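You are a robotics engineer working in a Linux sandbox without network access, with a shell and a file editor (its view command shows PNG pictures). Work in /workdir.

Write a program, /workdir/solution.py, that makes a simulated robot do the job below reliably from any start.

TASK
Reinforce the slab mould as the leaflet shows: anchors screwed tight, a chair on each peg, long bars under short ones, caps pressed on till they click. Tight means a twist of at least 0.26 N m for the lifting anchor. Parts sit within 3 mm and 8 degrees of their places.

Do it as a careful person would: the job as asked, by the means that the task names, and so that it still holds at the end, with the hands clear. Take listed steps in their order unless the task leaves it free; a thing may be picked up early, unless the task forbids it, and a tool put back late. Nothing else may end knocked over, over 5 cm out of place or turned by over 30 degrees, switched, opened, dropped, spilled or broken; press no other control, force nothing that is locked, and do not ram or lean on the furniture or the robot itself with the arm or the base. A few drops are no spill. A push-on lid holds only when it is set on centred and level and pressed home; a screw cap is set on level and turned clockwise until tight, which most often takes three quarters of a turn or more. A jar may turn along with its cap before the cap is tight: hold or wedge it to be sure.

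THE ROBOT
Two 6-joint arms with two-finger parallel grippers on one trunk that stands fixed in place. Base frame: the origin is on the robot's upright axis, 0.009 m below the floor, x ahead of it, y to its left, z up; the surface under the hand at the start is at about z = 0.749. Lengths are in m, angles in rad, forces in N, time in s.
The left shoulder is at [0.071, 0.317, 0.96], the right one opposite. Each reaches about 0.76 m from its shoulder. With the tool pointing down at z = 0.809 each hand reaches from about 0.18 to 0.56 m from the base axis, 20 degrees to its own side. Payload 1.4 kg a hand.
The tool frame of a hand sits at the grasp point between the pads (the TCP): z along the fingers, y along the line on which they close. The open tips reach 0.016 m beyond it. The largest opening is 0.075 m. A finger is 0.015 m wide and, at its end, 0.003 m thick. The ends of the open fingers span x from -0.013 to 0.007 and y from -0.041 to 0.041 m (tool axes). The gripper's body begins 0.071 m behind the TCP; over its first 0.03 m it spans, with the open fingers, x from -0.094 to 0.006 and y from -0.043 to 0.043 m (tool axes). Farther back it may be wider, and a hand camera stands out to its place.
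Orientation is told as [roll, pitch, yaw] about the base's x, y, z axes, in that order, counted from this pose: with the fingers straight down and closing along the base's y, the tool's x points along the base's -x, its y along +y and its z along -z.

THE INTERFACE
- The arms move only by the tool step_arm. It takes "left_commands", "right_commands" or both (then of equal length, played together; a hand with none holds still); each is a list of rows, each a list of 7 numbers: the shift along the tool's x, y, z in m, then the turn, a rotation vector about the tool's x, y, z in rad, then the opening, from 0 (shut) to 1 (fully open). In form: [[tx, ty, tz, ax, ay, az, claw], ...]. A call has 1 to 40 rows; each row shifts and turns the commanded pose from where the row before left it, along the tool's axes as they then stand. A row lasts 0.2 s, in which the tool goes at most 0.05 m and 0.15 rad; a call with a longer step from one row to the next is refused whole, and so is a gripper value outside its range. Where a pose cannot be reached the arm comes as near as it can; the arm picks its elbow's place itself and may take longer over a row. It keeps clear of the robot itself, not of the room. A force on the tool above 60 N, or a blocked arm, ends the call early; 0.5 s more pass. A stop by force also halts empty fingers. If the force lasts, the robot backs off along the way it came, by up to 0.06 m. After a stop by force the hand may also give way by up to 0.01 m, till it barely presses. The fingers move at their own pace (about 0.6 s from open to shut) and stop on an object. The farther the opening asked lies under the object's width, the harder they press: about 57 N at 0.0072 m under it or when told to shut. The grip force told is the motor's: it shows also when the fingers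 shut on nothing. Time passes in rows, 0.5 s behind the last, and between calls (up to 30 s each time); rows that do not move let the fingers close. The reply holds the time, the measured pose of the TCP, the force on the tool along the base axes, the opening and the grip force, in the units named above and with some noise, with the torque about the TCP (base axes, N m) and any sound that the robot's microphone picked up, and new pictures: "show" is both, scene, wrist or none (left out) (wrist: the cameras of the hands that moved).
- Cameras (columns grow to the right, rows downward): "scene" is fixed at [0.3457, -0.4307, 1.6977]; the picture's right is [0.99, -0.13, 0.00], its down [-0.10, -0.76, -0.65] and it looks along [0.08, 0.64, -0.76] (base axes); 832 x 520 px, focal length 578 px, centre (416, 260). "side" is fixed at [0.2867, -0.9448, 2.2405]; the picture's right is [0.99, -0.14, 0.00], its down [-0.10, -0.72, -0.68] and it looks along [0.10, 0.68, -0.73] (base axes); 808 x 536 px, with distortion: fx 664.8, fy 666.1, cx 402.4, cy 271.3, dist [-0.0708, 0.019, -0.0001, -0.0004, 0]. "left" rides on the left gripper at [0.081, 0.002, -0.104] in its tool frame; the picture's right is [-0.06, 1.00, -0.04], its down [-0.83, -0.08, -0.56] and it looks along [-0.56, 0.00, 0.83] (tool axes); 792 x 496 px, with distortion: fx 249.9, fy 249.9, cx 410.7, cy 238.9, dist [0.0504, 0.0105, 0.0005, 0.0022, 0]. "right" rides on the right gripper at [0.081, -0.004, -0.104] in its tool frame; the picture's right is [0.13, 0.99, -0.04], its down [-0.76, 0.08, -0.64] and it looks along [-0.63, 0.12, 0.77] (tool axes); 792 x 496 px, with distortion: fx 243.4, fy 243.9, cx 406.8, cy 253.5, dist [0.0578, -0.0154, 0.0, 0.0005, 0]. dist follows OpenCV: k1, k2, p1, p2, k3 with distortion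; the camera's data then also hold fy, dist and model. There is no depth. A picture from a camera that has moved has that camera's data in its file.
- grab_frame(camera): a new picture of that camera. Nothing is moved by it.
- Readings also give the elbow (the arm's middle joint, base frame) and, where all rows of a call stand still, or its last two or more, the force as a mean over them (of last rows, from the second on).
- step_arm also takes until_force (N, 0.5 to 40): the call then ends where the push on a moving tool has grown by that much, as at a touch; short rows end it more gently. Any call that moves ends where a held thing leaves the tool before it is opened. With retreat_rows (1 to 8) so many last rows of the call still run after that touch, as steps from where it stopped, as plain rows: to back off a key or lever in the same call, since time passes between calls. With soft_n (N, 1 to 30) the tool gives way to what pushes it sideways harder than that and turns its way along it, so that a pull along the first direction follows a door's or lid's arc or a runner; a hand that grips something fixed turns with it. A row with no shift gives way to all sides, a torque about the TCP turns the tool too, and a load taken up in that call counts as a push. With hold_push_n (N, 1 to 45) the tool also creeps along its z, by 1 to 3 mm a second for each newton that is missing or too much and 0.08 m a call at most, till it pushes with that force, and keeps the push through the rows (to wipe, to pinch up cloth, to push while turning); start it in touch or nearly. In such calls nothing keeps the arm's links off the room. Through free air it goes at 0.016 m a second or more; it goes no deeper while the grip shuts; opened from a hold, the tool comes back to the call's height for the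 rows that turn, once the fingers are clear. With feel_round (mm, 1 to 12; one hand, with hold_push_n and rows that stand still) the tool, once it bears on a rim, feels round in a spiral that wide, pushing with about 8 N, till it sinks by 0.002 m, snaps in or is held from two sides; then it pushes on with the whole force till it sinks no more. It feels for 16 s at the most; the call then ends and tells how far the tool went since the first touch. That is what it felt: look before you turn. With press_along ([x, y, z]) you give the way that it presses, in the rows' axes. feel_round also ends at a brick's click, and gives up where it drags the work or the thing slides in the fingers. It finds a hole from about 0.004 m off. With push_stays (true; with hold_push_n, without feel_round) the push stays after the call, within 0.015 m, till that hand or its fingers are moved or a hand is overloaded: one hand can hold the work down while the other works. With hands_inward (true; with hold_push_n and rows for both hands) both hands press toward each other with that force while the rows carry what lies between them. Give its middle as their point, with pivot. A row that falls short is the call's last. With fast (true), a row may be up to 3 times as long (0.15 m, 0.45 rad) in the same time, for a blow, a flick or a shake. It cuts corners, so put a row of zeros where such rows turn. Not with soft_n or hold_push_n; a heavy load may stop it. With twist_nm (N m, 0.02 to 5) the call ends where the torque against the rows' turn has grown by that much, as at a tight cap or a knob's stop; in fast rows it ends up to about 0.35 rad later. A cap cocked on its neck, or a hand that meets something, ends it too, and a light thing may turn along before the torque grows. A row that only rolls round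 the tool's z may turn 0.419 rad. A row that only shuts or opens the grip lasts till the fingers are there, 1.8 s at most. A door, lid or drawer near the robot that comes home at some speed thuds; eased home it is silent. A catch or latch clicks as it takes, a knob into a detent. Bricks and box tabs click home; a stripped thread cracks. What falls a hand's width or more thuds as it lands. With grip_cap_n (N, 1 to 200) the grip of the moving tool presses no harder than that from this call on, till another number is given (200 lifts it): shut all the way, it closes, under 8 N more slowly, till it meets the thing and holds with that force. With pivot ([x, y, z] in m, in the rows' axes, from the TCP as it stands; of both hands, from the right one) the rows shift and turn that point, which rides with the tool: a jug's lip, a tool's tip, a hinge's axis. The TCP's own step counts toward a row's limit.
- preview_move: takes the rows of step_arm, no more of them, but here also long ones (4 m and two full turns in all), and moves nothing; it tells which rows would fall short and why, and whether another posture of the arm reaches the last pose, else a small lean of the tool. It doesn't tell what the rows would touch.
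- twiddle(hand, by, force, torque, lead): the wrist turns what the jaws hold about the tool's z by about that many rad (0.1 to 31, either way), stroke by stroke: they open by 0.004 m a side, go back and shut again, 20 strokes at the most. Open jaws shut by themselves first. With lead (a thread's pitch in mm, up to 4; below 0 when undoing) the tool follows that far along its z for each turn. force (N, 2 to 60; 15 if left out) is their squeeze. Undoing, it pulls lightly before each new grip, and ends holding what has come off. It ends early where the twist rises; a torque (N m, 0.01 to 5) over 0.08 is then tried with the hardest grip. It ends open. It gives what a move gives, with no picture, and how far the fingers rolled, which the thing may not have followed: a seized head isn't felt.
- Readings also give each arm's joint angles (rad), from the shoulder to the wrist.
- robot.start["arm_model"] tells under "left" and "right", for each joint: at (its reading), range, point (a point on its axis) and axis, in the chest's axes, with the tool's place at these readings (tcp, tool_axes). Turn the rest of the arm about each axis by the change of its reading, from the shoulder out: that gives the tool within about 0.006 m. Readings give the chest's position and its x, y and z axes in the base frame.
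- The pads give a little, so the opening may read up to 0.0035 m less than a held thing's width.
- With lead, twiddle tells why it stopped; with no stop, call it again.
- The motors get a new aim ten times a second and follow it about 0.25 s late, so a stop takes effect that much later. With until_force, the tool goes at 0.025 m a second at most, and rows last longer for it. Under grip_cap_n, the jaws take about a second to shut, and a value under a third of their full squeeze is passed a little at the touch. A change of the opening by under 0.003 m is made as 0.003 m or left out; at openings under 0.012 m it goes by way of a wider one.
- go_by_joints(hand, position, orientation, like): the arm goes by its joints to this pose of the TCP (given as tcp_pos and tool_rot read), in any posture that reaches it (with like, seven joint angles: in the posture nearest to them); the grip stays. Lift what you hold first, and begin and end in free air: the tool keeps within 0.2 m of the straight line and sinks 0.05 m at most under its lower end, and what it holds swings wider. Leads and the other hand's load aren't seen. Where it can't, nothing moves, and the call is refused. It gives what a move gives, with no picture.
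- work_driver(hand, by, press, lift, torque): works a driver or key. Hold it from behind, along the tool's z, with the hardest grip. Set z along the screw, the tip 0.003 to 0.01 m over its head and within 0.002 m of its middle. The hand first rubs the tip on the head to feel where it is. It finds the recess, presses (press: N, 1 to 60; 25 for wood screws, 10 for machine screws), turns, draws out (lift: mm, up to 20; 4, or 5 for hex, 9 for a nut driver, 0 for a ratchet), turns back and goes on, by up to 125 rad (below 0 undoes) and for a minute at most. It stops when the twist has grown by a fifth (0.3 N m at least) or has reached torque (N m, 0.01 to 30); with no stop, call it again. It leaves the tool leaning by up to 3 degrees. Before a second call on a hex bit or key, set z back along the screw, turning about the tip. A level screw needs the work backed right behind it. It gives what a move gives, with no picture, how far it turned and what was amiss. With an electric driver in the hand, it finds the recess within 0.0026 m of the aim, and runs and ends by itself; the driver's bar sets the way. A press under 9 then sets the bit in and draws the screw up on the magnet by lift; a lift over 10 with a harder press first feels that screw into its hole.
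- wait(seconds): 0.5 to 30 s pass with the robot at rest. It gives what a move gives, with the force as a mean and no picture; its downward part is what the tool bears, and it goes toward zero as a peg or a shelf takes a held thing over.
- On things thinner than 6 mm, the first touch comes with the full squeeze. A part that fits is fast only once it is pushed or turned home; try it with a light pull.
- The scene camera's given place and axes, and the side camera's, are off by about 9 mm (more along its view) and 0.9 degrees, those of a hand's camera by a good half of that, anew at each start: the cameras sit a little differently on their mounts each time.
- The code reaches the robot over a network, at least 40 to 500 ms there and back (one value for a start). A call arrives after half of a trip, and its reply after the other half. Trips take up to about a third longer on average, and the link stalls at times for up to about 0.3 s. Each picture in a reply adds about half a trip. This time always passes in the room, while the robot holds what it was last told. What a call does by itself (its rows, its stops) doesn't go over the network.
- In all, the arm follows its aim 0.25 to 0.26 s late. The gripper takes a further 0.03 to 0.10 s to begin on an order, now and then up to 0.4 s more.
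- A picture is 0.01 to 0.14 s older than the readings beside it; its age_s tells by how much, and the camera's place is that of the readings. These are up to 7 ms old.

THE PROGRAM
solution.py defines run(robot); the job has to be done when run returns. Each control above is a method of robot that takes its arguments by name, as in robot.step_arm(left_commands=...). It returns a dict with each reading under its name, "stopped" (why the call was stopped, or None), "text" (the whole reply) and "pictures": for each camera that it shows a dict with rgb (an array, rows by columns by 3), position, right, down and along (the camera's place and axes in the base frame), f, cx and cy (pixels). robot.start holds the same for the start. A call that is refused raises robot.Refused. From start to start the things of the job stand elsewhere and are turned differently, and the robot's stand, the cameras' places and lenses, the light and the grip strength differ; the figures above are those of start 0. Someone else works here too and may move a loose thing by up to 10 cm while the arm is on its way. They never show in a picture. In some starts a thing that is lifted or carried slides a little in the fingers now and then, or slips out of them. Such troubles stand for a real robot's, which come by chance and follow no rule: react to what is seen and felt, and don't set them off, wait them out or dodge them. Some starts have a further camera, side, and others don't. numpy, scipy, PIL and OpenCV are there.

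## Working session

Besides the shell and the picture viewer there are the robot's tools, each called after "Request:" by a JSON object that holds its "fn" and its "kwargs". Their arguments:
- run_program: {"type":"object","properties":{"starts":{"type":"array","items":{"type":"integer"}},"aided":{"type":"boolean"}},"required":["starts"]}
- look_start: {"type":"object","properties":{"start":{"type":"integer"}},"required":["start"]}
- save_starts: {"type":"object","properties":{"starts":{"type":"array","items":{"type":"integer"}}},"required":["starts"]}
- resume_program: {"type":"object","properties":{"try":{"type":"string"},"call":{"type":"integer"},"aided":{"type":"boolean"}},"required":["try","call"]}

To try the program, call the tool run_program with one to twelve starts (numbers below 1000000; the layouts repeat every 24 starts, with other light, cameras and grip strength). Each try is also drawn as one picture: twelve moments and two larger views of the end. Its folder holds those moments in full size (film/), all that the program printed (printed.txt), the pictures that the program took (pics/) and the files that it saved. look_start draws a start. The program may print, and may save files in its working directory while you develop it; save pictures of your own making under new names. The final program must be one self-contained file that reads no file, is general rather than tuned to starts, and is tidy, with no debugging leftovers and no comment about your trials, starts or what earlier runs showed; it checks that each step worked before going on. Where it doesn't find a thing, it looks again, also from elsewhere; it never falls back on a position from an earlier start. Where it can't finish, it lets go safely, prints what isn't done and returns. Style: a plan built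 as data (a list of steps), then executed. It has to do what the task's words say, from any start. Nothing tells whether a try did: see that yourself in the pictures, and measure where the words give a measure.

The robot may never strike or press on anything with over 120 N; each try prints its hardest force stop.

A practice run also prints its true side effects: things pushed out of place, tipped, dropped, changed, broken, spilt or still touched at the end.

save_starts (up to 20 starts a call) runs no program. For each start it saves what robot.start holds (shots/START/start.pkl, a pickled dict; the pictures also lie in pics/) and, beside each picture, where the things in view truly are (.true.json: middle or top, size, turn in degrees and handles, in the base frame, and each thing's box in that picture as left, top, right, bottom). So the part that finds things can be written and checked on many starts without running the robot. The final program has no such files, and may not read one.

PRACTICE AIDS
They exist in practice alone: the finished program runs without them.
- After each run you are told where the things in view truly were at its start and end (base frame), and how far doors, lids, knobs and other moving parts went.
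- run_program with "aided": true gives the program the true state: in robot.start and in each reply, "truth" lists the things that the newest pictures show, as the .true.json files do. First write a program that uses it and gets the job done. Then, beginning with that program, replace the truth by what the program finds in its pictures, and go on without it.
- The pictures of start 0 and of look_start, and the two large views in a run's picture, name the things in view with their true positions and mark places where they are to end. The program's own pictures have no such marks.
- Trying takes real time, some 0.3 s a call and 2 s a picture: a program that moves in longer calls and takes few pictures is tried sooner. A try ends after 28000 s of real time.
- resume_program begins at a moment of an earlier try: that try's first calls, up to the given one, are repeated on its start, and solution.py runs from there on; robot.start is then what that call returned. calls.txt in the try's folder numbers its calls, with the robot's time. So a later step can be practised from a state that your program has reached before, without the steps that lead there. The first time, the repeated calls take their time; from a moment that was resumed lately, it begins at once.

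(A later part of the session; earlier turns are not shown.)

```bash
cd /workdir; cat src/s1_geometry.py src/s2_arms.py src/s7_moving.py
```

```text
"""Reinforce the slab mould: anchors, chairs, long bars, short bars, caps.

The hand cameras survey the bench and calibrate the arms. The job is then laid out as a list
of steps. Each step plans its grasps and regrasps, seats one part and checks the result.
Lengths are in metres, angles in radians, and poses are 4 x 4 matrices.
"""
import itertools
from dataclasses import dataclass, field, replace
from functools import cached_property

import cv2
import numpy as np
from numpy.linalg import inv, norm
from scipy.linalg import block_diag
from scipy.spatial.transform import Rotation

PI = np.pi
MM = 0.001
UP = np.array([0.0, 0.0, 1.0])


class Trouble(Exception):
    """An action did not have the effect that it should have had."""


class Lost(Trouble):
    """A part is not where it was thought to be."""

    def __init__(self, part):
        super().__init__(f"the {part.kind.name} is not where it was")
        self.part = part


# ---------------------------------------------------------------------------- geometry

def turn(axis, angle):
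    """Rotations about coordinate axis 0, 1 or 2."""
    out = np.tile(np.eye(4), np.shape(angle) + (1, 1))
    i, j = (axis + 1) % 3, (axis + 2) % 3
    out[..., i, i] = out[..., j, j] = np.cos(angle)
    out[..., j, i] = np.sin(angle)
    out[..., i, j] = -out[..., j, i]
    return out


def shift(x=0.0, y=0.0, z=0.0):
    """Translations."""
    offset = np.stack(np.broadcast_arrays(x, y, z), -1)
    out = np.tile(np.eye(4), offset.shape[:-1] + (1, 1))
    out[..., :3, 3] = offset
    return out


def frame(position, axes):
    out = shift(*position)
    out[:3, :3] = axes
    return out


def nudged(pose, step):
    """The pose shifted by step[:3] and turned about its own origin by step[3:]."""
    spin = cv2.Rodrigues(np.array(step[3:], float))[0]
    return frame(pose[:3, 3] + step[:3], spin @ pose[:3, :3])


def difference(poses, targets):
    """The steps that nudge poses onto targets."""
    spins = Rotation.from_matrix(targets[..., :3, :3] @ np.swapaxes(poses[..., :3, :3], -1, -2))
    return np.concatenate([(targets - poses)[..., :3, 3], spins.as_rotvec()], -1)


def apply(pose, points):
    """Points moved by one pose, or a list of points moved by each of several poses."""
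    if pose.ndim == 2:
        return np.asarray(points) @ pose[:3, :3].T + pose[:3, 3]
    return points @ np.swapaxes(pose[..., :3, :3], -1, -2) + pose[..., None, :3, 3]


def unit(vectors):
    return vectors / np.maximum(norm(vectors, axis=-1, keepdims=True), 1e-12)


def wrap(angle, period=2 * PI):
    return (angle + period / 2) % period - period / 2


def heading(vector):
    return np.arctan2(vector[..., 1], vector[..., 0])


def grid(*axes):
    """All combinations of the values given, one to a row."""
    return np.stack(np.meshgrid(*axes, indexing="ij"), -1).reshape(-1, len(axes))


def slopes(function, x):
    """Jacobian of a function by forward differences."""
    beside = np.stack([function(x + step) for step in 1e-5 * np.eye(len(x))], -1)
    return (beside - function(x)[..., None]) / 1e-5


def fit_plane(points, tolerance, accept):
    """Point, normal and members of the best-filled plane whose normal is acceptable."""
    if len(points) < 12:
        return None
    a, b, c = points[np.random.default_rng(0).integers(len(points), size=(3, 600))]
    normals = unit(np.cross(b - a, c - a))
    members = np.abs(points @ normals.T - (a * normals).sum(1)) < tolerance
    members = members[:, np.argmax(members.sum(0) * accept(normals))]
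    for _ in range(5):
        if members.sum() < 12:
            return None
        centre = points[members].mean(0)
        normal = np.linalg.svd(points[members] - centre, full_matrices=False)[2][2]
        members = np.abs((points - centre) @ normal) < tolerance
    return centre, normal * np.sign(normal[2]), members


# ---------------------------------------------------------------------------- arms

SHOULDERS = {"left": shift(0.06, 0.3, 0.96), "right": shift(0.06, -0.3, 0.96)}
SHOULDER_OUT, UPPER_ARM, FOREARM, WRIST_LINK = 0.02, 0.264, 0.25224, 0.074
STRAIGHT = 0.24017
WRIST_TO_TCP = np.array([0.044, 0.0, 0.1664])
WRIST_TO_WEIGHT = 0.066
JOINT_LOW = np.array([-2.0, -1.536, 0.29, -1.536, -1.536, -2.059])
JOINT_HIGH = np.array([2.0, 2.059, 3.054, 1.536, 1.536, 2.059])
STIFFNESS = np.array([80.0, 80.0, 80.0, 10.0, 10.0, 10.0])
BACKLASH = np.array([2.5, 0.7, 0.3, 0.3, 1.0, 0.9]) * 1e-3
FRICTION = np.array([4.5, 12.5, 7.5, 7.5, 5.0, 5.5]) * 1e-3
BIAS_LIMIT = np.array([10, 25, 20, 40, 35, 25]) * 1e-3
SAG = np.array([0.0, 0.017, 0.02, 0.085, 0.135, 0.0])
GREATEST_SKEW, SKEW_DAMPING = 0.145, 0.008
FULL_GAP = 0.075


def forward(joints):
    """Tool poses in the shoulder's frame."""
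    q = np.moveaxis(np.asarray(joints, float), -1, 0)
    return (turn(2, q[0]) @ shift(SHOULDER_OUT) @ turn(1, q[1]) @ shift(z=UPPER_ARM)
            @ turn(1, q[2] - STRAIGHT) @ shift(z=FOREARM) @ turn(1, q[3] + STRAIGHT - PI / 2) @ shift(WRIST_LINK)
            @ turn(2, q[4]) @ turn(0, q[5]) @ turn(1, PI / 2) @ shift(*WRIST_TO_TCP))


def polar(poses):
    """Tool poses in the shoulder's frame as swing, slope of the arm, cosine of its bend, pitch, sway and roll."""
    axes = poses[..., :3, :3]
    wrist = poses[..., :3, 3] - axes @ WRIST_TO_TCP
    swing = heading(wrist)
    m = turn(2, -swing)[..., :3, :3] @ axes @ turn(1, -PI / 2)[:3, :3]
    pitch = np.arctan2(-m[..., 2, 0], m[..., 0, 0])
    out = norm(wrist[..., :2], axis=-1) - SHOULDER_OUT - WRIST_LINK * np.cos(pitch)
    up = wrist[..., 2] + WRIST_LINK * np.sin(pitch)
    cosine = (out ** 2 + up ** 2 - UPPER_ARM ** 2 - FOREARM ** 2) / (2 * UPPER_ARM * FOREARM)
    return np.stack([swing, np.arctan2(out, up), cosine, pitch, np.arcsin(np.clip(m[..., 1, 0], -1, 1)),
                     np.arctan2(-m[..., 1, 2], m[..., 1, 1])], -1)


def unfolded(places, bend):
    """Joint angles from polar coordinates and the bend of the elbow."""
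    swing, slope, _, pitch, sway, roll = np.moveaxis(places, -1, 0)
    lift = slope - np.arctan2(FOREARM * np.sin(bend), UPPER_ARM + FOREARM * np.cos(bend))
    return np.stack([swing, lift, STRAIGHT + bend, pitch - lift - STRAIGHT - bend + PI / 2, sway, roll], -1)


def inverse(poses):
    """Joint angles for tool poses in the shoulder's frame; NaN where out of reach."""
    places = polar(poses)
    return unfolded(places, np.arccos(np.where(np.abs(places[..., 2]) <= 1, places[..., 2], np.nan)))


def levers(joints):
    """The levers on which the hand's weight bends the second to the fifth joint."""
    _, lift, elbow, wrist, sway, _ = np.moveaxis(joints, -1, 0)
    pitch = lift + elbow + wrist - PI / 2
    hand = (WRIST_LINK + WRIST_TO_WEIGHT * np.cos(sway)) * np.cos(pitch)
    fore = hand + FOREARM * np.sin(lift + elbow - STRAIGHT)
    return np.stack([0 * lift, fore + UPPER_ARM * np.sin(lift), fore, hand,
                     -WRIST_TO_WEIGHT * np.sin(sway) * np.sin(pitch), 0 * lift], -1)


def joint_room(joints):
    """How far the joints stay from their limits; negative where they can't be taken."""
    room = np.minimum(joints - JOINT_LOW, JOINT_HIGH - joints).min(-1)
    return np.nan_to_num(room, nan=-1.0)


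def jacobian(joints, point):
    """How a frame that rides with the tool moves with each joint."""
    poses = forward(joints + np.eye(7, 6) * 1e-5) @ point
    return difference(poses[6], poses[:6]).T * 1e5


def camera_pose(picture):
    axes = np.stack([picture[key] for key in ("right", "down", "along")], 1)
    return frame(picture["position"], Rotation.from_matrix(axes).as_matrix())


class Arm:
    """One arm: its readings, its commanded pose and its calibration."""

    def __init__(self, name, reply):
        self.name = name
        self.base, self.drift = SHOULDERS[name], np.eye(4)
        self.offsets, self.skew, self.sag = np.zeros(6), np.eye(4), SAG
        self.links = self.bracket = None
        self.read(reply)
        self.command = self.motors
        self.opening = self.gap
        self.bias = np.zeros(6)
        self.balance = np.ones(3, np.float32)
        self.held = self.hold = self.lens = None
        self.mount = self.bracket = inv(self.base @ forward(self.motors)) @ camera_pose(reply["pictures"][name])

    def read(self, reply):
        position, orientation, self.force, self.torque, self.gap = (
            np.array(reply[f"{self.name}_{key}"], float)[()]
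            for key in ("tcp_pos", "tool_rot", "wrist_force", "wrist_torque", "finger_gap"))
        axes = Rotation.from_euler("xyz", orientation).as_matrix() * [-1, 1, -1]
        if self.bracket is not None and self.name in (reply.get("pictures") or ()):
            axes = (camera_pose(reply["pictures"][self.name]) @ inv(self.bracket))[:3, :3]
        self.angles = list(reply[f"{self.name}_joint angles"])
        self.motors = self.joints_as_read(frame(position, axes))
        last = self.motors if self.links is None else self.links
        self.links = np.clip(last, self.motors - BACKLASH, self.motors + BACKLASH)

    def joints_as_read(self, pose):
        """The pose is read more finely than the angles, but says little of a straight arm."""
        joints = inverse(inv(SHOULDERS[self.name]) @ pose)
        if joints[2] > 0.33:
            return joints
        swing, lift, _, elbow, pitch = self.angles[:5]
        return np.r_[joints[0], lift, elbow, pitch, joints[4:]]

    @property
    def tool(self):
        return self.pose_at(self.links)

    def bent(self, joints):
        """The true joint angles at some readings.

        They differ by offsets, by sag, and by a skew of the whole arm, which a nearly straight elbow follows in part.
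        """
        joints = joints + self.offsets + self.sag * levers(joints + self.offsets)
        tools, bend = forward(joints), joints[..., 2] - STRAIGHT
        places = polar(tools)
        step = polar(self.skew @ tools) - places
        step[..., 2] *= -np.sin(bend) / (np.sin(bend) ** 2 + SKEW_DAMPING)
        step /= np.maximum(np.abs(step).max(-1, keepdims=True) / GREATEST_SKEW, 1)
        return unfolded(places + step, bend + step[..., 2])

    def pose_at(self, joints):
        return self.drift @ self.base @ forward(self.bent(joints))

    def joints_for(self, poses, rounds=7):
        """The readings at which the tool is truly at some poses."""
        wanted = inverse(inv(self.drift @ self.base) @ poses)
        joints, fair = wanted - self.offsets, joint_room(wanted) > -0.25
        for _ in range(rounds):
            joints[fair] += wanted[fair] - self.bent(joints[fair])
            joints[..., 2] = np.maximum(joints[..., 2], JOINT_LOW[2])
        return joints

    def rows_along(self, path, pace):
        """Rows that take the commanded pose through a list of joint angles."""
        rows, claw = [], float(np.clip(self.opening / FULL_GAP, 0, 1))
        for joints in path:
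            probe = forward(np.linspace(self.command, joints, 9))
            steps = np.array([difference(a, b) for a, b in zip(probe, probe[1:])]) * 8
            count = max(norm(steps[:, :3], axis=1).max() / 0.042, norm(steps[:, 3:], axis=1).max() / 0.135)
            poses = forward(np.linspace(self.command, joints, int(count / pace) + 2))
            rows += [[*difference(np.eye(4), step).tolist(), claw] for step in inv(poses[:-1]) @ poses[1:]]
            self.command = np.array(joints, float)
        return rows


class Rig:
    """The link to the robot."""

    def __init__(self, robot):
        self.robot = robot
        self.arms = [Arm(name, robot.start) for name in SHOULDERS]
        self.heard = ""

    @property
    def carrier(self):
        return next((arm for arm in self.arms if arm.held), None)

    def read(self, reply):
        self.heard += "".join(line for line in reply["text"].splitlines() if line.startswith("heard"))
        for arm in self.arms:
            arm.read(reply)

    def play(self, paths, pace=1.0, rest=0, look=False, **options):
        """Play a joint path for each arm given. Returns why it stopped early, and the views."""
        rows = {arm: arm.rows_along(path, pace) for arm, path in paths.items()}
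        count = max(map(len, rows.values())) + rest + 2 * look
        for own in rows.values():
            own += [[0.0] * 6 + own[-1][6:]] * (count - len(own))
        for first in range(0, count, 40):
            commands = {f"{arm.name}_commands": own[first:first + 40] for arm, own in rows.items()}
            show = "wrist" if look and first + 40 >= count else "none"
            reply = self.robot.step_arm(**commands, show=show, **options)
            self.read(reply)
            if reply["stopped"] or "commanded pose" in reply["text"] or "out of reach" in reply["text"]:
                for arm in self.arms:
                    self.command(arm, arm.motors)
                return reply["stopped"] or "it fell short", []
        return None, [View(arm, reply["pictures"][arm.name]) for arm in paths if look]

    def command(self, arm, joints):
        """Give an arm its commanded pose anew, since the small errors of the rows add up."""
        arm.command, pose = joints, SHOULDERS[arm.name] @ forward(joints)
        orientation = Rotation.from_matrix(pose[:3, :3] * [-1, 1, -1]).as_euler("xyz")
        try:
            self.read(self.robot.go_by_joints(hand=arm.name, position=pose[:3, 3].tolist(),
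                                              orientation=orientation.tolist(), like=arm.angles))
        except self.robot.Refused:
            pass


# ---------------------------------------------------------------------------- moving about

PARKED = {"left": np.array([0.9, 0.0, 1.6, 1.4, 0.0, 0.0]), "right": np.array([-0.9, 0.0, 1.6, 1.4, 0.0, 0.0])}
FREE_AIR = 0.025
ROBOT = [box(np.vstack([TRUNK, TRUNK - 0.01 * UP]))] + [Solid(pose, np.array([0.05, 0.05, 0.12]), True) for pose in SHOULDERS.values()]


def loop(corners, spacing):
    """Points along a closed polygon."""
    return np.vstack([np.linspace(a, b, int(norm(b - a) / spacing) + 1, endpoint=False)
                      for a, b in zip(corners, np.roll(corners, -1, 0))])


def hand_balls(arm, shut, wide):
    """Balls that stand for a hand whose fingers move between two openings."""
    order, points = [0, 1, 3, 2], []
    tip, root = (FINGER[rows][order] + np.outer([0, 1, 1, 0], [0, (wide - shut) / 2, 0])
                 for rows in (slice(0, 4), slice(4, 12, 2)))
    for share in np.linspace(0, 1, 9) ** 1.5:
        points += both_fingers(loop(tip + (root - tip) * share, 0.009 + 0.02 * share), shut)
    points = np.vstack(points + [loop(HAND_BODY[k::2][order], 0.025) for k in (0, 1)])
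    stalk = np.linspace([*arm.mount[:3, 3], 0.022], [0, 0, -0.125, 0.012], 5)
    wrist = np.linspace([-0.044, 0, -0.125, 0.04], [-0.044, 0, -0.24, 0.045], 5)
    return np.vstack([np.c_[points, 0.03 * (FINGER[0, 2] - points[:, 2])], stalk, wrist])


def part_balls(part, pose):
    """Balls that stand for a part at some pose."""
    radius, _, half = part.solid.half
    if part.kind in BARS:
        return np.c_[apply(pose, grid([0], [0], np.linspace(radius - half, half - radius, 40))), np.full(40, radius)]
    points = np.vstack(part.kind.pieces)[::2] * part.size
    return np.c_[apply(pose, points), np.zeros(len(points))]


def own_room(arm, joints, balls):
    """How far a hand stays from where the robot, which goes by its readings, would stop it short of itself."""
    points = apply(SHOULDERS[arm.name] @ forward(joints), balls[:, :3])
    return 2 * (room_among(ROBOT, points, balls[:, 3], 0.03) - 0.009)


class Mover:
    """Takes the hands through free air and points their cameras."""

    def __init__(self, rig, bench):
        self.rig, self.bench = rig, bench
        self.random = np.random.default_rng(0)

    def balls(self, arm):
        hand = hand_balls(arm, arm.gap, max(arm.gap, arm.opening))
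        return hand if arm.held is None else np.vstack([hand, part_balls(arm.held, arm.hold)])

    def room(self, arm, joints):
        """How far hand and load stay from everything in each of some postures."""
        return np.minimum(self.bench.clearance(arm.pose_at(joints), self.balls(arm), arm.held),
                          own_room(arm, joints, hand_balls(arm, arm.gap, max(arm.gap, arm.opening))))

    def shortfall(self, arm, path):
        """By how much a joint path lacks room. It may begin in a tight place, if it leads away from it."""
        joints = np.vstack([np.linspace(a, b, int(np.abs(b - a).max() / 0.08) + 8) for a, b in zip(path, path[1:])])
        room, places = self.room(arm, joints), arm.pose_at(joints)[:, :3, 3]
        return (np.minimum(0.8 * room[0] + 0.12 * norm(places - places[0], axis=1), FREE_AIR) - room).max()

    def roomiest(self, arm, paths):
        """The first of some paths that has room, or else the one that comes nearest to it."""
        tried = []
        for path in paths:
            tried.append((self.shortfall(arm, path), len(tried), path))
            if tried[-1][0] <= 0:
                break
        if not tried or min(tried)[0] > 0.012:
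            raise Trouble("no free way was found for the hand")
        return min(tried)[2]

    def way_up(self, arm, joints):
        """A joint path from a posture to one in which hand and load are above everything."""
        pose, balls = arm.pose_at(joints), self.balls(arm)
        level = self.bench.height + (FLOOR_HEIGHT + WALL_HEIGHT) * self.bench.size + FREE_AIR

        def lowest(poses):
            return (apply(poses, balls[:, :3])[..., 2] - balls[:, 3]).min(-1)

        if lowest(pose) > level and self.room(arm, joints[None])[0] > FREE_AIR:
            return [joints]
        outward = turn(2, joints[0])[:3, :3]
        boldness = np.linspace(0, 1.5, 300)[:, None]
        steps = self.random.normal([-0.05, 0, 0.03, 0, -0.15, 0], [0.07, 0.05, 0.03, 0.1, 0.25, 0.1], (300, 6))
        steps = (steps * boldness) @ block_diag(outward, outward).T + np.eye(6)[2] * (level + 0.01 - lowest(pose))
        poses = np.array([nudged(pose, step) for step in steps])
        ends = arm.joints_for(poses)
        ends = ends[(joint_room(ends) > 0.02) & (lowest(poses) > level)]
        return self.roomiest(arm, [[joints, end] for end in ends[self.room(arm, ends) > FREE_AIR][:80]])

    def route(self, arm, goal):
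        rise, fall = self.way_up(arm, arm.links), self.way_up(arm, goal)
        a, b = rise[-1], fall[-1]
        high = np.r_[(a + b)[0] / 2, 0.3, 1.2, 1.4, 0, (a + b)[5] / 2]
        vias = (a + b) / 2 + np.linspace(0.2, 1.2, 40)[:, None] * (self.random.normal(high, 0.2, (40, 6)) - (a + b) / 2)
        over = self.roomiest(arm, [[a, b]] + [[a, via, b] for via in vias[joint_room(vias) > 0.02]])
        return rise[1:] + over[1:] + fall[-2::-1]

    def park(self, arms):
        for arm in arms:
            if np.abs(arm.links - PARKED[arm.name]).max() > 0.1:
                self.follow(arm, self.route(arm, PARKED[arm.name]))

    def go(self, arm, goal, look=False):
        """Take an arm to some joint angles, with the other arm parked."""
        self.park([other for other in self.rig.arms if other is not arm])
        self.rig.command(arm, arm.command)
        arm.drift, arm.bias = np.eye(4), np.zeros(6)
        return self.follow(arm, self.route(arm, goal), look=look)

    def follow(self, arm, path, pace=0.7, **options):
        stop, views = self.rig.play({arm: path}, pace, **options)
        if arm.held and arm.gap < 0.003:
            raise Lost(arm.held)
        if stop:
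            raise Trouble(f"the {arm.name} hand was stopped: {stop}")
        return views

    def look_at(self, points, need=1.0, arms=None, unlike=()):
        """Take a picture from where some points show best, and from another side than the views unlike."""
        options = []
        for arm in arms or self.rig.arms:
            joints = self.random.uniform([-0.6, -0.3, 0.5, 0.6, -0.5, -1.9], [0.6, 1.3, 2.4, 1.5, 0.5, 1.9], (4000, 6))
            aims = self.random.choice(points, len(joints), p=None if np.isscalar(need) else need / need.sum())
            joints[:, 0] = np.clip(joints[:, 0] + heading(aims - arm.base[:3, 3]), -1.3, 1.3)
            poses = arm.pose_at(joints)
            fair = (np.abs(poses[:, 2, 3] - self.bench.height - 0.2) < 0.1) & (poses[:, 2, 2] < -0.55)
            joints, cameras = joints[fair][:700], poses[fair][:700] @ arm.mount
            merit = (self.bench.worth(arm.lens, cameras, points) * need).sum(1)
            for view in unlike:
                sides = unit(cameras[:, :3, 3] - points.mean(0)) - unit(view.eye - points.mean(0))
                merit *= np.minimum(norm(sides, axis=1) / 0.7, 1)
            merit *= 1 - 0.04 * np.abs(joints - arm.links).max(1)
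            options += [(merit[k], arm, joints[k]) for k in np.argsort(-merit)[:150]]
        for _, arm, joints in sorted(options, key=lambda option: -option[0]):
            lowered = shift(z=np.array([0, -0.05])) @ arm.pose_at(joints)
            balls = hand_balls(arm, 0, FULL_GAP)
            if (min(self.bench.clearance(lowered[:1], balls), own_room(arm, joints[None], balls)) > FREE_AIR
                    and (apply(lowered[1], balls[:, :3])[:, 2] - balls[:, 3]).min() > self.bench.height + FREE_AIR):
                arm.opening = FULL_GAP
                return self.go(arm, joints, look=True)[0]
        raise Trouble("no place to look from was found")
```

```bash
cd /workdir; cat src/s8b_hands.py src/s9_job.py src/z_debug.py | head -c 29000
```

```text
# ---------------------------------------------------------------------------- handling parts

ENTRY = {ANCHOR: 2, CHAIR: 8, CAP: 5, LONG_BAR: 26, SHORT_BAR: 16}
PROUD = {ANCHOR: 7, CHAIR: 0, CAP: 3.4, LONG_BAR: 0, SHORT_BAR: 0}
WEIGHT = {ANCHOR: 2.0, CHAIR: 0.2, CAP: 0.1, LONG_BAR: 1.9, SHORT_BAR: 1.3}
THREAD_PITCH, TIGHT_TORQUE = 1.75, 0.5
CAP_FORCE, GREATEST_LAG = 49, 0.2


def misfit(thing, pose):
    """The step from a thing to the nearest twin of a pose."""
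    twins = pose @ thing.kind.twins
    step = difference(thing.pose, twins[np.argmax((twins[:, :3, :3] * thing.pose[:3, :3]).sum((1, 2)))])
    if thing.kind is not CHAIR:
        step[3:] -= thing.axis * (step[3:] @ thing.axis)
    return step


def pinched(hold):
    """The pose into which closing pads push a part: its axis midway between them, and in line if it nearly was."""
    axis = hold[:3, 2]
    flat = unit(axis * [1, abs(axis[1]) > 0.15, 1])
    contact = hold[:3, 3] + axis * ((0.008 * UP - hold[:3, 3]) @ axis)
    return nudged(shift(*contact * [1, 0, 1]), np.r_[0, 0, 0, np.cross(axis, flat)]) @ shift(*-contact) @ hold


def looseness(view):
    """How many times less exact than usual the camera's pose is, which grows as the elbow straightens."""
    return 1 + 5 * max(0.9 - view.joints[2], 0)


def about(point, angles):
    """Turns about the upright through a point."""
    return shift(*point) @ turn(2, angles) @ shift(*-point)


class Eyes(Mover):
    """Measures parts on the bench, in the hand and in the mould."""

    def register(self, view):
        """Correct a view, and its arm while it stays near, by the mould's floor and the parts fixed on it."""
        bench, loose = self.bench, looseness(view)
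        floor = view.cover([apply(bench.mould.pose, grid([-1, 1], [-1, 1], [0]) * [*INNER + 6, 0] * bench.size)])
        covered = grow(view.cover([solid.corners for solid in bench.solids()]), 4)
        marks = [(part, view, bench.unhidden(view, part, part)) for part in bench.fixed if part.kind not in BARS]
        marks.append((bench.mould, view, view.clear & floor & (1 - covered)))
        spread = np.repeat([0.001, 0.002, 0], [3, 3, 1]) * loose
        seen = replace(bench.mould, pose=view.tool).fitted([], spread, np.eye(3), np.geomspace(3 + loose, 1.5, 5), marks)
        note("register", seen.match, seen.seen, difference(seen.pose, view.tool) * 1e3)  # DEBUG
        if seen.match > 0.45 and seen.seen > 200 and norm(view.tool[:3, 3] - bench.mould.middle) < 0.3:
            view.arm.drift = view.tool @ inv(seen.pose) @ view.arm.drift
            view.place(np.zeros(6))
        return view

    def sight(self, view, part, span):
        """A resting part as one view shows it, sought within so many millimetres."""
        spread, axes = freedom(part, span * MM / 2, span / 100 * (part.kind is CHAIR or abs(part.axis[2]) < 0.9))
        spread[2], spread[4] = 0.0003 * looseness(view) ** 1.5, 0
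        sights = [(view, self.bench.unhidden(view, part, part))]
        seen = max((part.fitted(sights, spread, axes, np.geomspace(first, 1.5, 6)) for first in (3, span)),
                   key=lambda fit: fit.match)
        for offset in ring(0.8 * span * MM, 0)[::4] if seen.match < 0.7 else []:
            fit = replace(part, pose=shift(*offset) @ part.pose).fitted(sights, spread, axes, np.geomspace(5, 1.5, 6))
            seen = fit if fit.match > seen.match + 0.05 else seen
        note("sight", part.kind.name, seen.match, seen.seen, difference(part.pose, seen.pose) * 1e3)  # DEBUG
        show(view, seen, sights[0][1])  # DEBUG
        return seen

    def inspect(self, part, views=()):
        """Measure a part's whole pose from three sides; a bar is looked at end by end."""
        views, corners = list(views), part.solid.corners
        aims = np.split(corners, 2) if part.kind in BARS else [corners] * 2
        while len(views) < 3:
            views.append(self.register(self.look_at(aims[len(views) % 2][::6], unlike=views)))
        sights = [(view, self.bench.unhidden(view, part, part)) for view in views]
        spread = [0.004] * 3 + [0.06, 0.06, 0.15 * (part.kind is CHAIR), 0]
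        seen = max((part.fitted(sights, spread, part.pose[:3, :3], np.geomspace(span, 1.5, 7)) for span in (4, 12)),
                   key=lambda fit: fit.match)
        note("inspect", part.kind.name, seen.match, seen.seen, difference(part.pose, seen.pose) * 1e3)  # DEBUG
        for view, mask in sights: show(view, seen, mask)  # DEBUG
        if seen.match < 0.42:
            raise Lost(part)
        part.move(seen.pose)

    def check_hold(self, view):
        """See how the held part lies in the fingers."""
        arm, part = view.arm, view.arm.held
        part.move(view.tool @ arm.hold)
        sights = [(view, self.bench.unhidden(view, part, part))]
        closing = view.tool[:3, 1]
        axes = np.c_[np.cross(closing, part.axis), closing, part.axis]
        spin = 0.06 * (part.kind is CHAIR)
        seen = part.fitted(sights, [0.001, 0.0007, 0.001, 0.015, 0.03, spin, 0], axes, (4, 3, 2, 1.5, 1.5))
        for swing in sorted(np.arange(-6, 7) / 4, key=abs):
            if seen.match > (0.65 if swing else 0.8):
                break
            guess = replace(part, pose=view.tool @ shift(z=0.008) @ turn(1, swing) @ shift(z=-0.008) @ arm.hold)
            fit = guess.fitted(sights, [0.005, 0.002, 0.005, 0.1, 0.2, 4 * spin, 0], axes, (9, 6, 4, 3, 2, 1.5, 1.5))
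            seen = fit if fit.match > seen.match + 0.08 + 0.1 * abs(swing) and fit.seen > 60 else seen
        note("hold", arm.gap * 1e3, seen.match, seen.seen, difference(arm.hold, inv(view.tool) @ seen.pose) * 1e3)  # DEBUG
        show(view, seen, sights[0][1])  # DEBUG
        if seen.match > 0.45 and seen.seen > 30:
            part.move(seen.pose)
            arm.hold = inv(view.tool) @ seen.pose


class Hands(Eyes):
    """Picks parts up, seats them, screws and presses."""

    def __init__(self, rig, bench):
        super().__init__(rig, bench)
        self.planner = Planner(rig.arms, bench)

    def aim(self, arm, joints, last, push=0.0, way=-UP):
        """The command that brings soft joints from the last angles to new ones against their friction, and pushes."""
        force = push * way + UP * (WEIGHT[arm.held.kind] if arm.held else 0)
        give = force @ jacobian(joints, shift(z=0.012))[:3] / STIFFNESS
        return np.clip(joints + arm.bias + np.tanh((joints - last) / 0.002) * FRICTION + give, JOINT_LOW, JOINT_HIGH)

    def servo(self, arm, tool, push=0.0, look=False):
        """One step of bringing the tool exactly to a pose nearby."""
        joints = arm.joints_for(tool)
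        if joint_room(joints) < -0.03:
            raise Trouble(f"the {arm.name} hand can't reach its pose")
        views = self.follow(arm, [self.aim(arm, joints, arm.links, push)], look=look)
        if not push:
            arm.bias = np.clip(arm.bias + 0.5 * (joints - arm.links), -BIAS_LIMIT, BIAS_LIMIT)
        note("servo", push, difference(tool, arm.tool) * 1e3, arm.force)  # DEBUG
        return views[0] if look else None

    def settle(self, arm, tool, within, point=(0, 0, 0.01)):
        """Servo till a point in the tool's frame is near its place, above all sideways. Returns its miss."""
        for _ in range(5):
            self.servo(arm, tool)
            miss = apply(arm.tool, point) - apply(tool, point)
            if norm(miss * [1, 1, 0.4]) < within:
                break
        return miss

    def grip(self, arm, opening):
        """Move the fingers while the arm presses on nothing."""
        arm.opening = opening
        self.follow(arm, [self.aim(arm, arm.motors, arm.motors)], rest=2)

    def approach(self, touch):
        """Look at a part from just above and reach down to it. Returns the tool's pose for the part as seen."""
        arm, part, tool = touch.arm, touch.part, touch.tool
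        on_part = inv(part.pose) @ tool
        self.planner.failed.append(tool)
        for hidden in (False, True):
            arm.opening = self.planner.opening(arm, part, tool) if touch.opening is None else touch.opening
            view = self.register(self.go(arm, arm.joints_for(raised(tool, HOVER)), look=True)[0])
            seen = part if hidden else self.sight(view, part, 12)
            if hidden or seen.match > 0.5 and seen.seen > 70:
                break
            self.inspect(part)
        part.move(seen.pose)
        if norm((part.pose @ on_part - tool)[:3, 3]) > 0.004 * (1 + looseness(view)):
            self.planner.failed.pop()
            raise Trouble(f"the {part.kind.name} has moved")
        for height in (0.045, 0.03, 0.016, 0.006):
            view = self.servo(arm, raised(part.pose @ on_part, height), look=height == 0.016 and arm.links[2] < 0.9)
            seen = view and self.sight(view, part, 6)
            if seen and seen.match > 0.6 and seen.seen > 70:
                part.move(seen.pose)
            if height == 0.016 and touch.cost > 1:
                self.settle(arm, raised(part.pose @ on_part, height), 0.001)
        return part.pose @ on_part

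    def grasp(self, touch):
        if norm(self.settle(touch.arm, self.approach(touch), 0.0015)) > 0.004:
            raise Trouble(f"the fingers don't get round the {touch.part.kind.name}")
        self.take(touch.arm, touch.part)
        self.planner.failed.pop()

    def drag(self, touch):
        """Slide a part over the bench with the fingertips pressed on its top."""
        arm, part, tool = touch.arm, touch.part, self.approach(touch)
        push = 3.5 + WEIGHT[part.kind]
        self.settle(arm, raised(tool, 0.002), 0.0015)
        self.servo(arm, tool, push)
        joints = arm.joints_for(shift(*np.outer(touch.drag, np.linspace(0, 1, 8))) @ tool)
        joints = joints[joint_room(joints) > -0.03]
        way = 0.4 * unit(touch.drag) - UP
        self.follow(arm, [self.aim(arm, b, a, push, way) for a, b in zip([joints[0], *joints], joints)], pace=0.2)
        note("drag", touch.drag * 1e3, (arm.tool - tool)[:3, 3] * 1e3)  # DEBUG
        part.move(shift(*touch.drag) @ part.pose)
        self.grip(arm, 0)
        if arm.gap > 0.002:
            self.grip(arm, arm.gap + 0.005)
        self.lift(arm, look=False)

    def take(self, arm, part):
        """Shut the fingers on the part that is between them."""
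        opening = arm.opening
        self.grip(arm, 0)
        narrow, wide = np.array(WIDTHS[part.kind]) * part.size
        note("take", arm.gap / part.size)  # DEBUG
        if not narrow - 0.004 < arm.gap < wide + 0.003:
            self.grip(arm, opening)
            raise Lost(part)
        arm.held, arm.hold = part, pinched(inv(arm.tool) @ part.pose)

    def let_go(self, arm):
        self.rig.command(arm, self.aim(arm, arm.motors, arm.motors, WEIGHT[arm.held.kind] / 2))
        part, arm.held = arm.held, None
        self.grip(arm, self.planner.opening(arm, part, arm.tool))

    def lift(self, arm, look=True):
        """Draw the hand straight up, as far as it goes. Returns the view from there."""
        joints = arm.joints_for(raised(arm.tool, np.array([0, 0.006, 0.018, 0.034, HOVER - 0.005])))
        joints = np.vstack([arm.links, joints[joint_room(joints) > -0.03]])
        arm.bias = np.zeros(6)
        views = self.follow(arm, [self.aim(arm, b, a) for a, b in zip(joints, joints[1:])], look=look)
        return views[0] if look else None

    def carry(self, arm, target, exact):
        """Bring the held part to just above a target. Returns the twin of it that the part is turned to."""
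        part = arm.held
        sweeps = range(16, 3, -2) if exact and part.kind is ANCHOR else [0]
        cost, tool, _ = self.planner.best_sweep(arm, part, target, arm.hold[None], sweeps)
        if cost == np.inf:
            raise Trouble(f"the {part.kind.name} is held so that it can't be put there")
        target = tool @ arm.hold
        view = self.go(arm, arm.joints_for(raised(tool, HOVER)), look=True)[0]
        lowest = (ENTRY[part.kind] * exact + 7) * part.size
        for heights in ((0.048, lowest + 0.009, lowest), ()):
            part.move(view.tool @ arm.hold)
            self.check_hold(self.register(view))
            if np.abs(difference(tool, target @ inv(arm.hold)) / np.repeat([0.005, 0.12], 3)).max() > 1:
                raise Trouble(f"the {part.kind.name} has slid in the fingers")
            for height in heights:
                view = self.servo(arm, shift(z=height) @ target @ inv(arm.hold), look=height == lowest)
        return target

    def seat(self, arm, target):
        """Lower the held part into its seat, trying beside it where it doesn't go in."""
        part = arm.held
        entry = ENTRY[part.kind] * part.size
        foot = apply(arm.hold, -UP * part.solid.half[2] * (part.kind not in BARS))
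        for offset in np.vstack([np.zeros((2, 3)), ring(0.0016, 0)[[0, 12, 4, 16, 8, 20]]]):
            tool = shift(*offset) @ target @ inv(arm.hold)
            self.settle(arm, shift(z=entry + 0.003) @ tool, 0.0008, foot)
            self.servo(arm, shift(z=entry - 0.003) @ tool, push=0.5)
            if part.kind in BARS:
                self.servo(arm, shift(z=0.006) @ tool)
                miss = self.settle(arm, shift(z=0.001) @ tool, 0.001, foot) - 0.004 * UP
            else:
                self.servo(arm, shift(z=-0.002) @ tool, push=3)
                miss = apply(arm.tool, foot) - apply(tool, foot)
            note("seat", miss * 1e3)  # DEBUG
            if miss[2] < (0.0007 if part.kind is CAP else 0.0025):
                return
        raise Trouble(f"the {part.kind.name} does not go into its seat")

    def set_down(self, arm, target):
        """Put the held part on the bench top or the mould's floor."""
        part, target = arm.held, self.carry(arm, target, exact=False)
        self.servo(arm, shift(z=-0.002) @ target @ inv(arm.hold), push=1)
        part.move(target)
        self.let_go(arm)
        self.lift(arm, look=False)

    def stroke(self, arm, anchor):
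        """Turn the held anchor clockwise as far as the arm can. Returns the angle, and whether it is tight."""
        start, step = arm.tool, 0.05
        tools = about(anchor.middle, -step * np.arange(70)) @ start
        free = self.planner.costs(arm, tools, self.planner.balls(arm, anchor), anchor) < 3
        tools = tools[:np.argmin(np.r_[[True] * 3, free[3:], False])]
        joints = arm.joints_for(tools[::2])
        path = [self.aim(arm, b, a, 3) for a, b in zip(joints, joints[1:])]

        def turned():
            return (heading(start[:3, 1]) - heading(arm.tool[:3, 1]) + 1) % (2 * PI) - 1

        stop, _ = self.rig.play({arm: path}, twist_nm=0.7 * TIGHT_TORQUE)
        for tool in tools[max(int(turned() / step), 0) + 1:][:12] if stop else []:
            self.servo(arm, tool, push=2)
            note("twist", turned(), arm.torque)  # DEBUG
            if arm.torque[2] > TIGHT_TORQUE:
                break
        note("stroke", len(path), turned(), arm.torque, arm.force, (arm.tool - tools[-1])[:3, 3] * 1e3, bool(stop))  # DEBUG
        return turned(), arm.torque[2] > TIGHT_TORQUE

    def screw(self, anchor, goal):
        """Screw an anchor that stands on its stud down till it is tight, stroke by stroke."""
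        holds, own = holds_of(anchor)
        holds, total = holds[(holds[:, 2, 2] < -0.8) & (own == 0)], 0.0
        while total < 2 * PI * (PROUD[ANCHOR] / THREAD_PITCH + 3):
            options = [(*self.planner.best_sweep(arm, anchor, anchor.pose, holds, range(16, 3, -2)), arm)
                       for arm in self.rig.arms if self.rig.carrier in (arm, None)]
            cost, tool, sweep, arm = min(options, key=lambda option: option[0])
            if cost == np.inf:
                raise Trouble("the anchor can't be reached for turning")
            if not arm.held:
                self.grasp(Touch(arm, anchor, tool, 0))
            elif total:
                self.let_go(arm)
                back = arm.joints_for(about(anchor.middle, np.arange(-sweep, 1) * 2 * PI / ANCHOR.spins) @ tool)
                self.follow(arm, back[np.argmin(norm(back - arm.links, axis=1)):], pace=1.5, fast=True)
                self.servo(arm, tool)
                self.take(arm, anchor)
            turned, tight = self.stroke(arm, anchor)
            total += max(turned, 0.5)
            proud = anchor.middle[2] - goal[2, 3] - THREAD_PITCH * anchor.size * turned / (2 * PI)
            anchor.move(shift(z=max(proud, 0)) @ goal)
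            if tight:
                return
        raise Trouble("the anchor does not get tight")

    def press(self, cap):
        """Press a cap down with the shut fingertips. Returns whether it clicked.

        The push leans a little toward the line from the wrist, which is the arm's softest joint.
        """
        top = cap.middle + UP * (cap.solid.half[2] - 0.002)
        azimuth, tilt = grid(np.arange(-6, 7) / 4, np.arange(0.08, 0.8, 0.03)).T
        options = []
        for arm in self.rig.arms:
            tools = (shift(*top) @ turn(2, heading(top - arm.base[:3, 3]) + azimuth) @ turn(1, PI - tilt)
                     @ shift(z=-FINGER[0, 2]))
            cost = self.planner.costs(arm, tools, hand_balls(arm, 0, 0), cap) + np.abs(azimuth) + 8 * np.abs(tilt - 0.2)
            options.append((cost.min(), arm, tools[cost.argmin()]))
        cost, arm, tool = min(options, key=lambda option: option[0])
        if cost == np.inf:
            raise Trouble("the cap can't be reached for pressing")
        arm.opening = 0
        self.register(self.go(arm, arm.joints_for(raised(tool, 0.03)), look=True)[0])
        for height in (0.018, 0.009, 0.003):
            self.servo(arm, raised(tool, height))
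        lean = unit(tool[:3, :3] @ (WRIST_TO_TCP + WRIST_LINK * UP)) * [1, 1, 0]
        way, joints, commands = lean * min(1, 0.28 / norm(lean)) - UP, arm.joints_for(tool), [arm.command]
        self.rig.heard = ""
        for push in range(3, 2 * CAP_FORCE, 6):
            commands.append(self.aim(arm, joints, arm.links, push, way))
            if "snap" in self.rig.heard or arm.force[2] > CAP_FORCE or (
                    norm((forward(commands[-1]) - forward(arm.motors))[:3, 3]) > GREATEST_LAG):
                break
            self.follow(arm, commands[-1:])
        note("press", self.rig.heard, arm.force, norm((forward(arm.command) - forward(arm.motors))[:3, 3]))  # DEBUG
        self.follow(arm, commands[-2::-1])
        self.lift(arm, look=False)
        return "snap" in self.rig.heard


# ---------------------------------------------------------------------------- the job

@dataclass
class Step:
    """One part and its place: nominal millimetres from the middle of the mould's floor, and its turn."""
    kind: Kind
    place: np.ndarray
    turned: np.ndarray = field(default_factory=lambda: np.eye(4))

    def __str__(self):
        return f"{self.kind.name} at {self.place[0]:.0f}, {self.place[1]:.0f} mm"


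PLAN = ([Step(ANCHOR, stud + 28.2 * UP) for stud in STUDS]
        + [Step(CHAIR, peg + 23.4 * UP) for peg in PEGS]
        + [Step(LONG_BAR, np.array([x, 0, 25.4]), turn(0, PI / 2) @ turn(2, PI / 2)) for x in (60, -60)]
        + [Step(SHORT_BAR, np.array([0, y, 35.4]), turn(1, PI / 2)) for y in (-110, 0, 110)]
        + [Step(CAP, peg + 48 * UP) for peg in PEGS])
ATTEMPTS = 16
DEAREST_WAY = 10


def bench_cells(bench):
    cells = bench.dropped(plane_cells(bench.ground @ shift(0.05), (0.3, 0.55), 0.02).reshape(-1, 3)) + 0.012 * UP
    return cells[(bench.clearance(shift(*cells.T), np.zeros((1, 4))) > 0.01) & (cells[:, 0] > 0.1)]


def survey(rig):
    """Calibrate the arms and find the mould. Returns the bench and the views that were taken."""
    for arm in rig.arms:
        rig.command(arm, arm.motors)
        arm.opening = FULL_GAP
    views = [view for joints in SURVEY for view in rig.play({arm: [joints] for arm in rig.arms}, look=True)[1]]
    calibration = Calibration(rig.arms, views)
    rig.play({arm: [PARKED[arm.name]] for arm in rig.arms})
    points = calibration.solve()
    bench = Bench(calibration.views, points)
    mover, cells = Mover(rig, bench), bench_cells(bench)
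    for arm in rig.arms:
        views = []
        for peg in PEGS[[1, 2, 4, 5]]:
            around = apply(bench.mould.pose, (ring(50, 0)[::3] + peg * 0.6) * bench.size)
            views.append(mover.look_at(around, arms=[arm], unlike=views[-1:]))
            calibration.add(views[-1])
    for _ in range(8):
        calibration.add(mover.look_at(cells, need=unseen(bench, calibration.views, cells)))
    points = calibration.solve()
    return Bench(calibration.views, points), calibration.views


def unseen(bench, views, cells):
    """How much each cell still needs to be looked at."""
    return np.exp(-3 * sum(bench.worth(view, view.pose[None], cells)[0] ** 2 for view in views))


def sits(part, pose):
    """Whether a part is at a pose, with some allowance for what the cameras miss."""
    off = misfit(part, pose)
    return norm(off[:2]) < 0.0021 and abs(off[2]) < 0.0023 and norm(off[3:]) < 0.1


def is_set_on(part, goal):
    """Whether a part stands on its seat, or has gone part of the way home from there."""
    start = shift(z=PROUD[part.kind] * part.size) @ goal
    off = misfit(part, start)
    engaged = PROUD[part.kind] and off[2] > 0 and norm(off[:2]) < 0.004 and norm(off[3:]) < 0.12
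    return engaged or sits(part, start)


class Worker(Hands):
    """Carries out the steps of the plan and checks each one."""

    def __init__(self, rig, bench):
        super().__init__(rig, bench)
        self.chosen = self.last_seen = None

    def search(self, kinds, views, around=None):
        """Look, from more and more places, till parts of some kinds are found."""
        cells = bench_cells(self.bench)
        for count in range(14):
            doubtful = []
            if len(views) >= 3:
                kinds, doubtful = find_parts(self.bench, views, kinds)
                note("search", [k.name for k in kinds], [(d.kind.name, round(float(d.match), 2)) for d in doubtful[:3]])  # DEBUG
            if not kinds:
                return
            doubtful = [part for part in doubtful if part.kind in kinds and part.match > 0.35]
            if doubtful and count % 2 == 0:
                views.append(self.look_at(doubtful[0].solid.corners[::4], unlike=views[-2:]))
            else:
                near = 1 if around is None else np.exp(-(norm((cells - around)[:, :2], axis=1) / (0.1 + 0.04 * count)) ** 2)
                views.append(self.look_at(cells, need=near * unseen(self.bench, views, cells), unlike=views[-1:]))

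    def measure(self, part, pose, view):
        """See how a part sits. One view will do for a small part that it shows clearly at the pose it should have."""
        seen = self.sight(view, part, 4) if part.kind in (CHAIR, CAP) else None
        if seen and seen.match > 0.6 and seen.seen > 100 and sits(seen, pose):
            part.move(seen.pose)
        else:
            self.inspect(part, [view])

    def fetch(self, touch):
        """Pick a part up, or drag it and see where it has got to."""
        part = self.chosen = touch.part
        if not touch.drag.any():
            self.grasp(touch)
            self.check_hold(self.lift(touch.arm))
        else:
            self.drag(touch)
            self.bench.parts.remove(part)
            self.search([part.kind], [], part.middle)

    def rescue(self, parts):
        """Get at one of some parts that lie badly, or first at a neighbour that is in the way."""
        touch = cheapest(map(self.planner.last_resort, parts))
        if touch.cost > 6:
            others = [part for part in self.bench.loose if part not in parts and part.kind not in BARS
                      and norm(part.middle - touch.part.middle) < 0.13]
            touch = cheapest([touch, *map(self.planner.last_resort, others)])
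        note("ASIDE" if touch.part not in parts else "ODD" if not touch.drag.any() else "PUSH", touch.cost, touch.arm.name, touch.part.middle, touch.arm.joints_for(touch.tool), touch.drag)  # DEBUG
        if touch.cost == np.inf:
            raise Trouble(f"no way was found to get at the {touch.part.kind.name}")
        self.fetch(touch)

    def advance(self, parts, goal):
        """Take one of some parts a leg nearer to a goal."""
        leg = self.planner.next_leg(parts, goal)
        note("LEG", (leg.grasp.arm if leg.grasp else self.rig.carrier).name, leg.cost, leg.target is goal, leg.grasp and leg.grasp.part.middle, leg.target[:3, 3])  # DEBUG
        if leg.grasp and (leg.cost > DEAREST_WAY or leg.grasp.cost > 3):
            self.rescue(parts)
            return
        if leg.grasp:
            self.fetch(leg.grasp)
        elif leg.cost > DEAREST_WAY:
            leg = self.planner.put_away(self.rig.carrier)
            note("AWAY", leg.cost, leg.target[:3, 2:].T)  # DEBUG
        arm, part = self.rig.carrier, self.rig.carrier.held
        if leg.target is not goal:
            self.set_down(arm, leg.target)
            return
        target = self.carry(arm, shift(z=PROUD[part.kind] * part.size) @ goal, exact=True)
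        self.seat(arm, target)
        part.move(target)
        if part.kind is ANCHOR:
            self.fasten(part, goal)
        else:
            self.let_go(arm)
            self.measure(part, target, self.register(self.lift(arm)))

    def fasten(self, part, goal):
        """Screw or press a part that is set on its seat, and count it as fixed if it then sits as it should."""
        if part.kind is ANCHOR:
            self.screw(part, goal)
            arm = self.rig.carrier
            self.let_go(arm)
            self.inspect(part, [self.register(self.lift(arm))])
        elif part.kind is CAP:
            if not self.press(part):
                self.inspect(part)
                if part.middle[2] - goal[2, 3] > 0.001 or not is_set_on(part, goal):
                    raise Trouble("the cap has not clicked")
            else: self.inspect(replace(part, pose=goal)) if False else self.inspect(part); note("SNAPPED", -misfit(part, goal) * 1e3)  # DEBUG
            part.move(goal)
        note("SITS", part.kind.name, -misfit(part, goal).reshape(2, 3) @ self.bench.ground[:3, :3] * 1e3)  # DEBUG
        if sits(part, goal):
            self.bench.fixed.append(part)

    def recover(self, trouble):
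        """Draw the hands back after a mishap, and forget the place of a part that has gone astray."""
        lost = trouble.part if isinstance(trouble, Lost) else None
        if lost:
            self.bench.parts.remove(lost)
            self.last_seen = lost.middle
        for arm in self.rig.arms:
            if lost and arm.held is lost:
                arm.held, self.last_seen = None, arm.tool[:3, 3]
            if self.bench.clearance(arm.tool[None], self.balls(arm), arm.held)[0] < 0.01:
                self.lift(arm, look=False)

    def goal_of(self, step):
        """The pose that a step's part is to have. A cap goes where its chair has been seen to stand."""
        goal = self.bench.mould.pose @ shift(*step.place * self.bench.size) @ step.turned
        if step.kind is CAP:
            chair = min((part for part in self.bench.fixed if part.kind is CHAIR),
                        key=lambda part: norm(part.middle - goal[:3, 3]))
            goal[:2, 3] = (goal[:2, 3] + chair.middle[:2]) / 2
        return goal

    def attempt(self, step):
        """Do the next thing that a step needs. Returns whether its part has been seen to sit as it should."""
        kind, goal, done = step.kind, self.goal_of(step), len(self.bench.fixed)
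        loose = [part for part in self.bench.loose if part.kind is kind]
        nearby = [part for part in loose if norm((part.middle - goal[:3, 3])[:2]) < 0.045]
        arm = self.rig.carrier
        if arm and arm.held.kind is kind:
            self.advance([arm.held], goal)
        elif arm:
            self.set_down(arm, self.planner.put_away(arm).target)
        elif nearby and is_set_on(nearby[0], goal):
            self.fasten(nearby[0], goal)
        elif loose:
            self.advance(nearby or [part for part in loose if part is self.chosen] or loose, goal)
        else:
            self.search([kind], [], self.last_seen)
        return len(self.bench.fixed) > done

    def withdraw(self):
        """Put down whatever is held and take both hands out of the way."""
        if self.rig.carrier:
            self.set_down(self.rig.carrier, self.planner.put_away(self.rig.carrier).target)
        self.park(self.rig.arms)
        return True

    def persist(self, action, attempts):
        """Repeat an action till it tells of success, making good what goes wrong on the way."""
        trouble = None
        for _ in range(attempts):
            try:
                if trouble:
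                    pending, trouble = trouble, None
                    self.recover(pending)
                if action():
                    return
            except Trouble as mishap:
              
```

```bash
cd /workdir; cat src/s8b_hands.py src/s9_job.py src/z_debug.py | tail -c +29001
```

```text
  note("TROUBLE", mishap)  # DEBUG
                trouble = mishap
        raise trouble or Trouble("the part does not come to sit in its place")

    def do(self, step):
        self.persist(lambda: self.attempt(step), ATTEMPTS)


def prepare(rig):
    bench, views = survey(rig)
    worker = Worker(rig, bench)
    worker.search([step.kind for step in PLAN], list(views))
    return worker


def run(robot):
    try:
        worker = prepare(Rig(robot))
    except Trouble as trouble:
        print(f"Nothing is done: {trouble}.")
        return
    fixed = worker.bench.fixed
    try:
        while len(fixed) < len(PLAN):
            worker.do(PLAN[len(fixed)])
    except Trouble as trouble:
        print(f"Stopped: {trouble}. Not done: {'; '.join(map(str, PLAN[len(fixed):]))}.")
    try:
        worker.persist(worker.withdraw, 4)
    except Trouble as trouble:
        print(f"The hands are not clear: {trouble}.")


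import pickle as _pk, time as _time, sys as _sys, types as _types, traceback as _tb, io as _io
_G = {'n': 0, 'notes': open('notes.txt', 'w'), 'tiles': 0}
def note(*a):
    f = lambda x: '[' + ' '.join('%.3g' % v if abs(v) < 1 and np.abs(x).max() < 1.5 else '%.1f' % v for v in np.round(np.ravel(x), 3)) + ']' if isinstance(x, np.ndarray) else '%.2f' % x if isinstance(x, float) else str(x)
    print(_G['n'], *map(f, a), file=_G['notes'], flush=True)
def show(view, thing, mask, S=200):
    import os; os.makedirs('tiles', exist_ok=True)
    pts = view.outline(thing.pieces, mask)[0]; uv = np.clip(view.project(np.vstack(thing.pieces) if thing.kind not in BARS or not len(pts) else pts), 0, [792, 496]); c = (uv.max(0) + uv.min(0)) / 2; k = S / ((uv.max(0) - uv.min(0)).max() * 1.3 + 16)
    im = cv2.warpAffine(view.rgb, np.array([[k, 0, S / 2 - k * c[0]], [0, k, S / 2 - k * c[1]]]), (S, S), flags=cv2.INTER_CUBIC); im = (255 * (im / 255.) ** .7).astype(np.uint8)
    for u in view.project(pts)[::2]: cv2.circle(im, tuple(np.round(((u - c) * k + S / 2) * 16).astype(int).tolist()), 4, (0, 255, 255), -1, 8, 4)
    cv2.putText(im, '%d %.2f' % (_G['n'], thing.match), (2, 12), 0, .45, (255, 0, 0)); _G['tiles'] += 1
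    cv2.imwrite('tiles/%04d_%03d.png' % (_G['n'], _G['tiles']), im[..., ::-1])
class _P(_pk.Pickler):
    def persistent_id(s, o):
        if isinstance(o, _Spy): return '_spy'
        if isinstance(o, Kind): return o.name.upper().replace(' ', '_')
        if isinstance(o, type) and globals().get(o.__name__) is o and o.__module__ == Rig.__module__: return o.__name__
class _U(_pk.Unpickler):
    def persistent_load(s, i): return _G.get('spy') if i == '_spy' else globals()[i]
class _Spy:
    def __init__(s, robot):
        s._r = robot; s.start = robot.start; s.Refused = robot.Refused; s.f = open('log.pkl', 'wb'); s.keep('start', {}, robot.start); _G['spy'] = s
    def keep(s, name, k, r):
        if isinstance(r, dict):
            for l in r['text'].splitlines():
                if not l.startswith(('t:', 'left_', 'right_', 'chest', 'left joints', 'right joints')) and l.strip(): note('TEXT', name, l[:230])
            r = dict(r, pictures={c: dict(v, rgb=cv2.imencode('.jpg', v['rgb'], [cv2.IMWRITE_JPEG_QUALITY, 96, cv2.IMWRITE_JPEG_SAMPLING_FACTOR, cv2.IMWRITE_JPEG_SAMPLING_FACTOR_444])[1]) for c, v in (r.get('pictures') or {}).items()})
        else: note('REFUSED', name, r[:200])
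        _pk.dump((name, k, r), s.f); s.f.flush()
    def __getattr__(s, name):
        def call(**k):
            _G['n'] += 1
            try: r = getattr(s._r, name)(**k)
            except s.Refused as e: s.keep(name, k, str(e)); raise
            s.keep(name, k, r); return r
        return call
_do, _prepare, _run = Worker.do, prepare, run
def _do2(self, step):
    note('STEP', len(self.bench.fixed), step, 'cpu', _time.process_time())
    for a in self.rig.arms: a.lens.__dict__.pop('features', None); a.lens.hand; a.lens.rgb = np.broadcast_to(np.uint8(0), (1, 1, 3))
    with open('state_%04d.pkl' % _G['n'], 'wb') as f: _P(f).dump(self)
    if len(self.bench.fixed) >= _G.get('until', 99): raise Trouble('debug end')
    return _do(self, step)
Worker.do = _do2
def prepare(rig):
    if 'resume' not in _G: return _prepare(rig)
    w = _U(open(_G['resume'], 'rb')).load(); _G['n'] = int(_G['resume'][-8:-4]); rig.__dict__.update(w.rig.__dict__); w.rig = rig
    return w
def run(robot):
    spy = _Spy(robot)
    if 'resume' in _G: Rig.__init__ = lambda s, r: None
    try: _run(spy)
    except Exception: note('CRASH', [(f.name, f.lineno) for f in _tb.extract_tb(_sys.exc_info()[2])][2:], repr(_sys.exc_info()[1])); print('CRASH', repr(_sys.exc_info()[1])[:80])
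```

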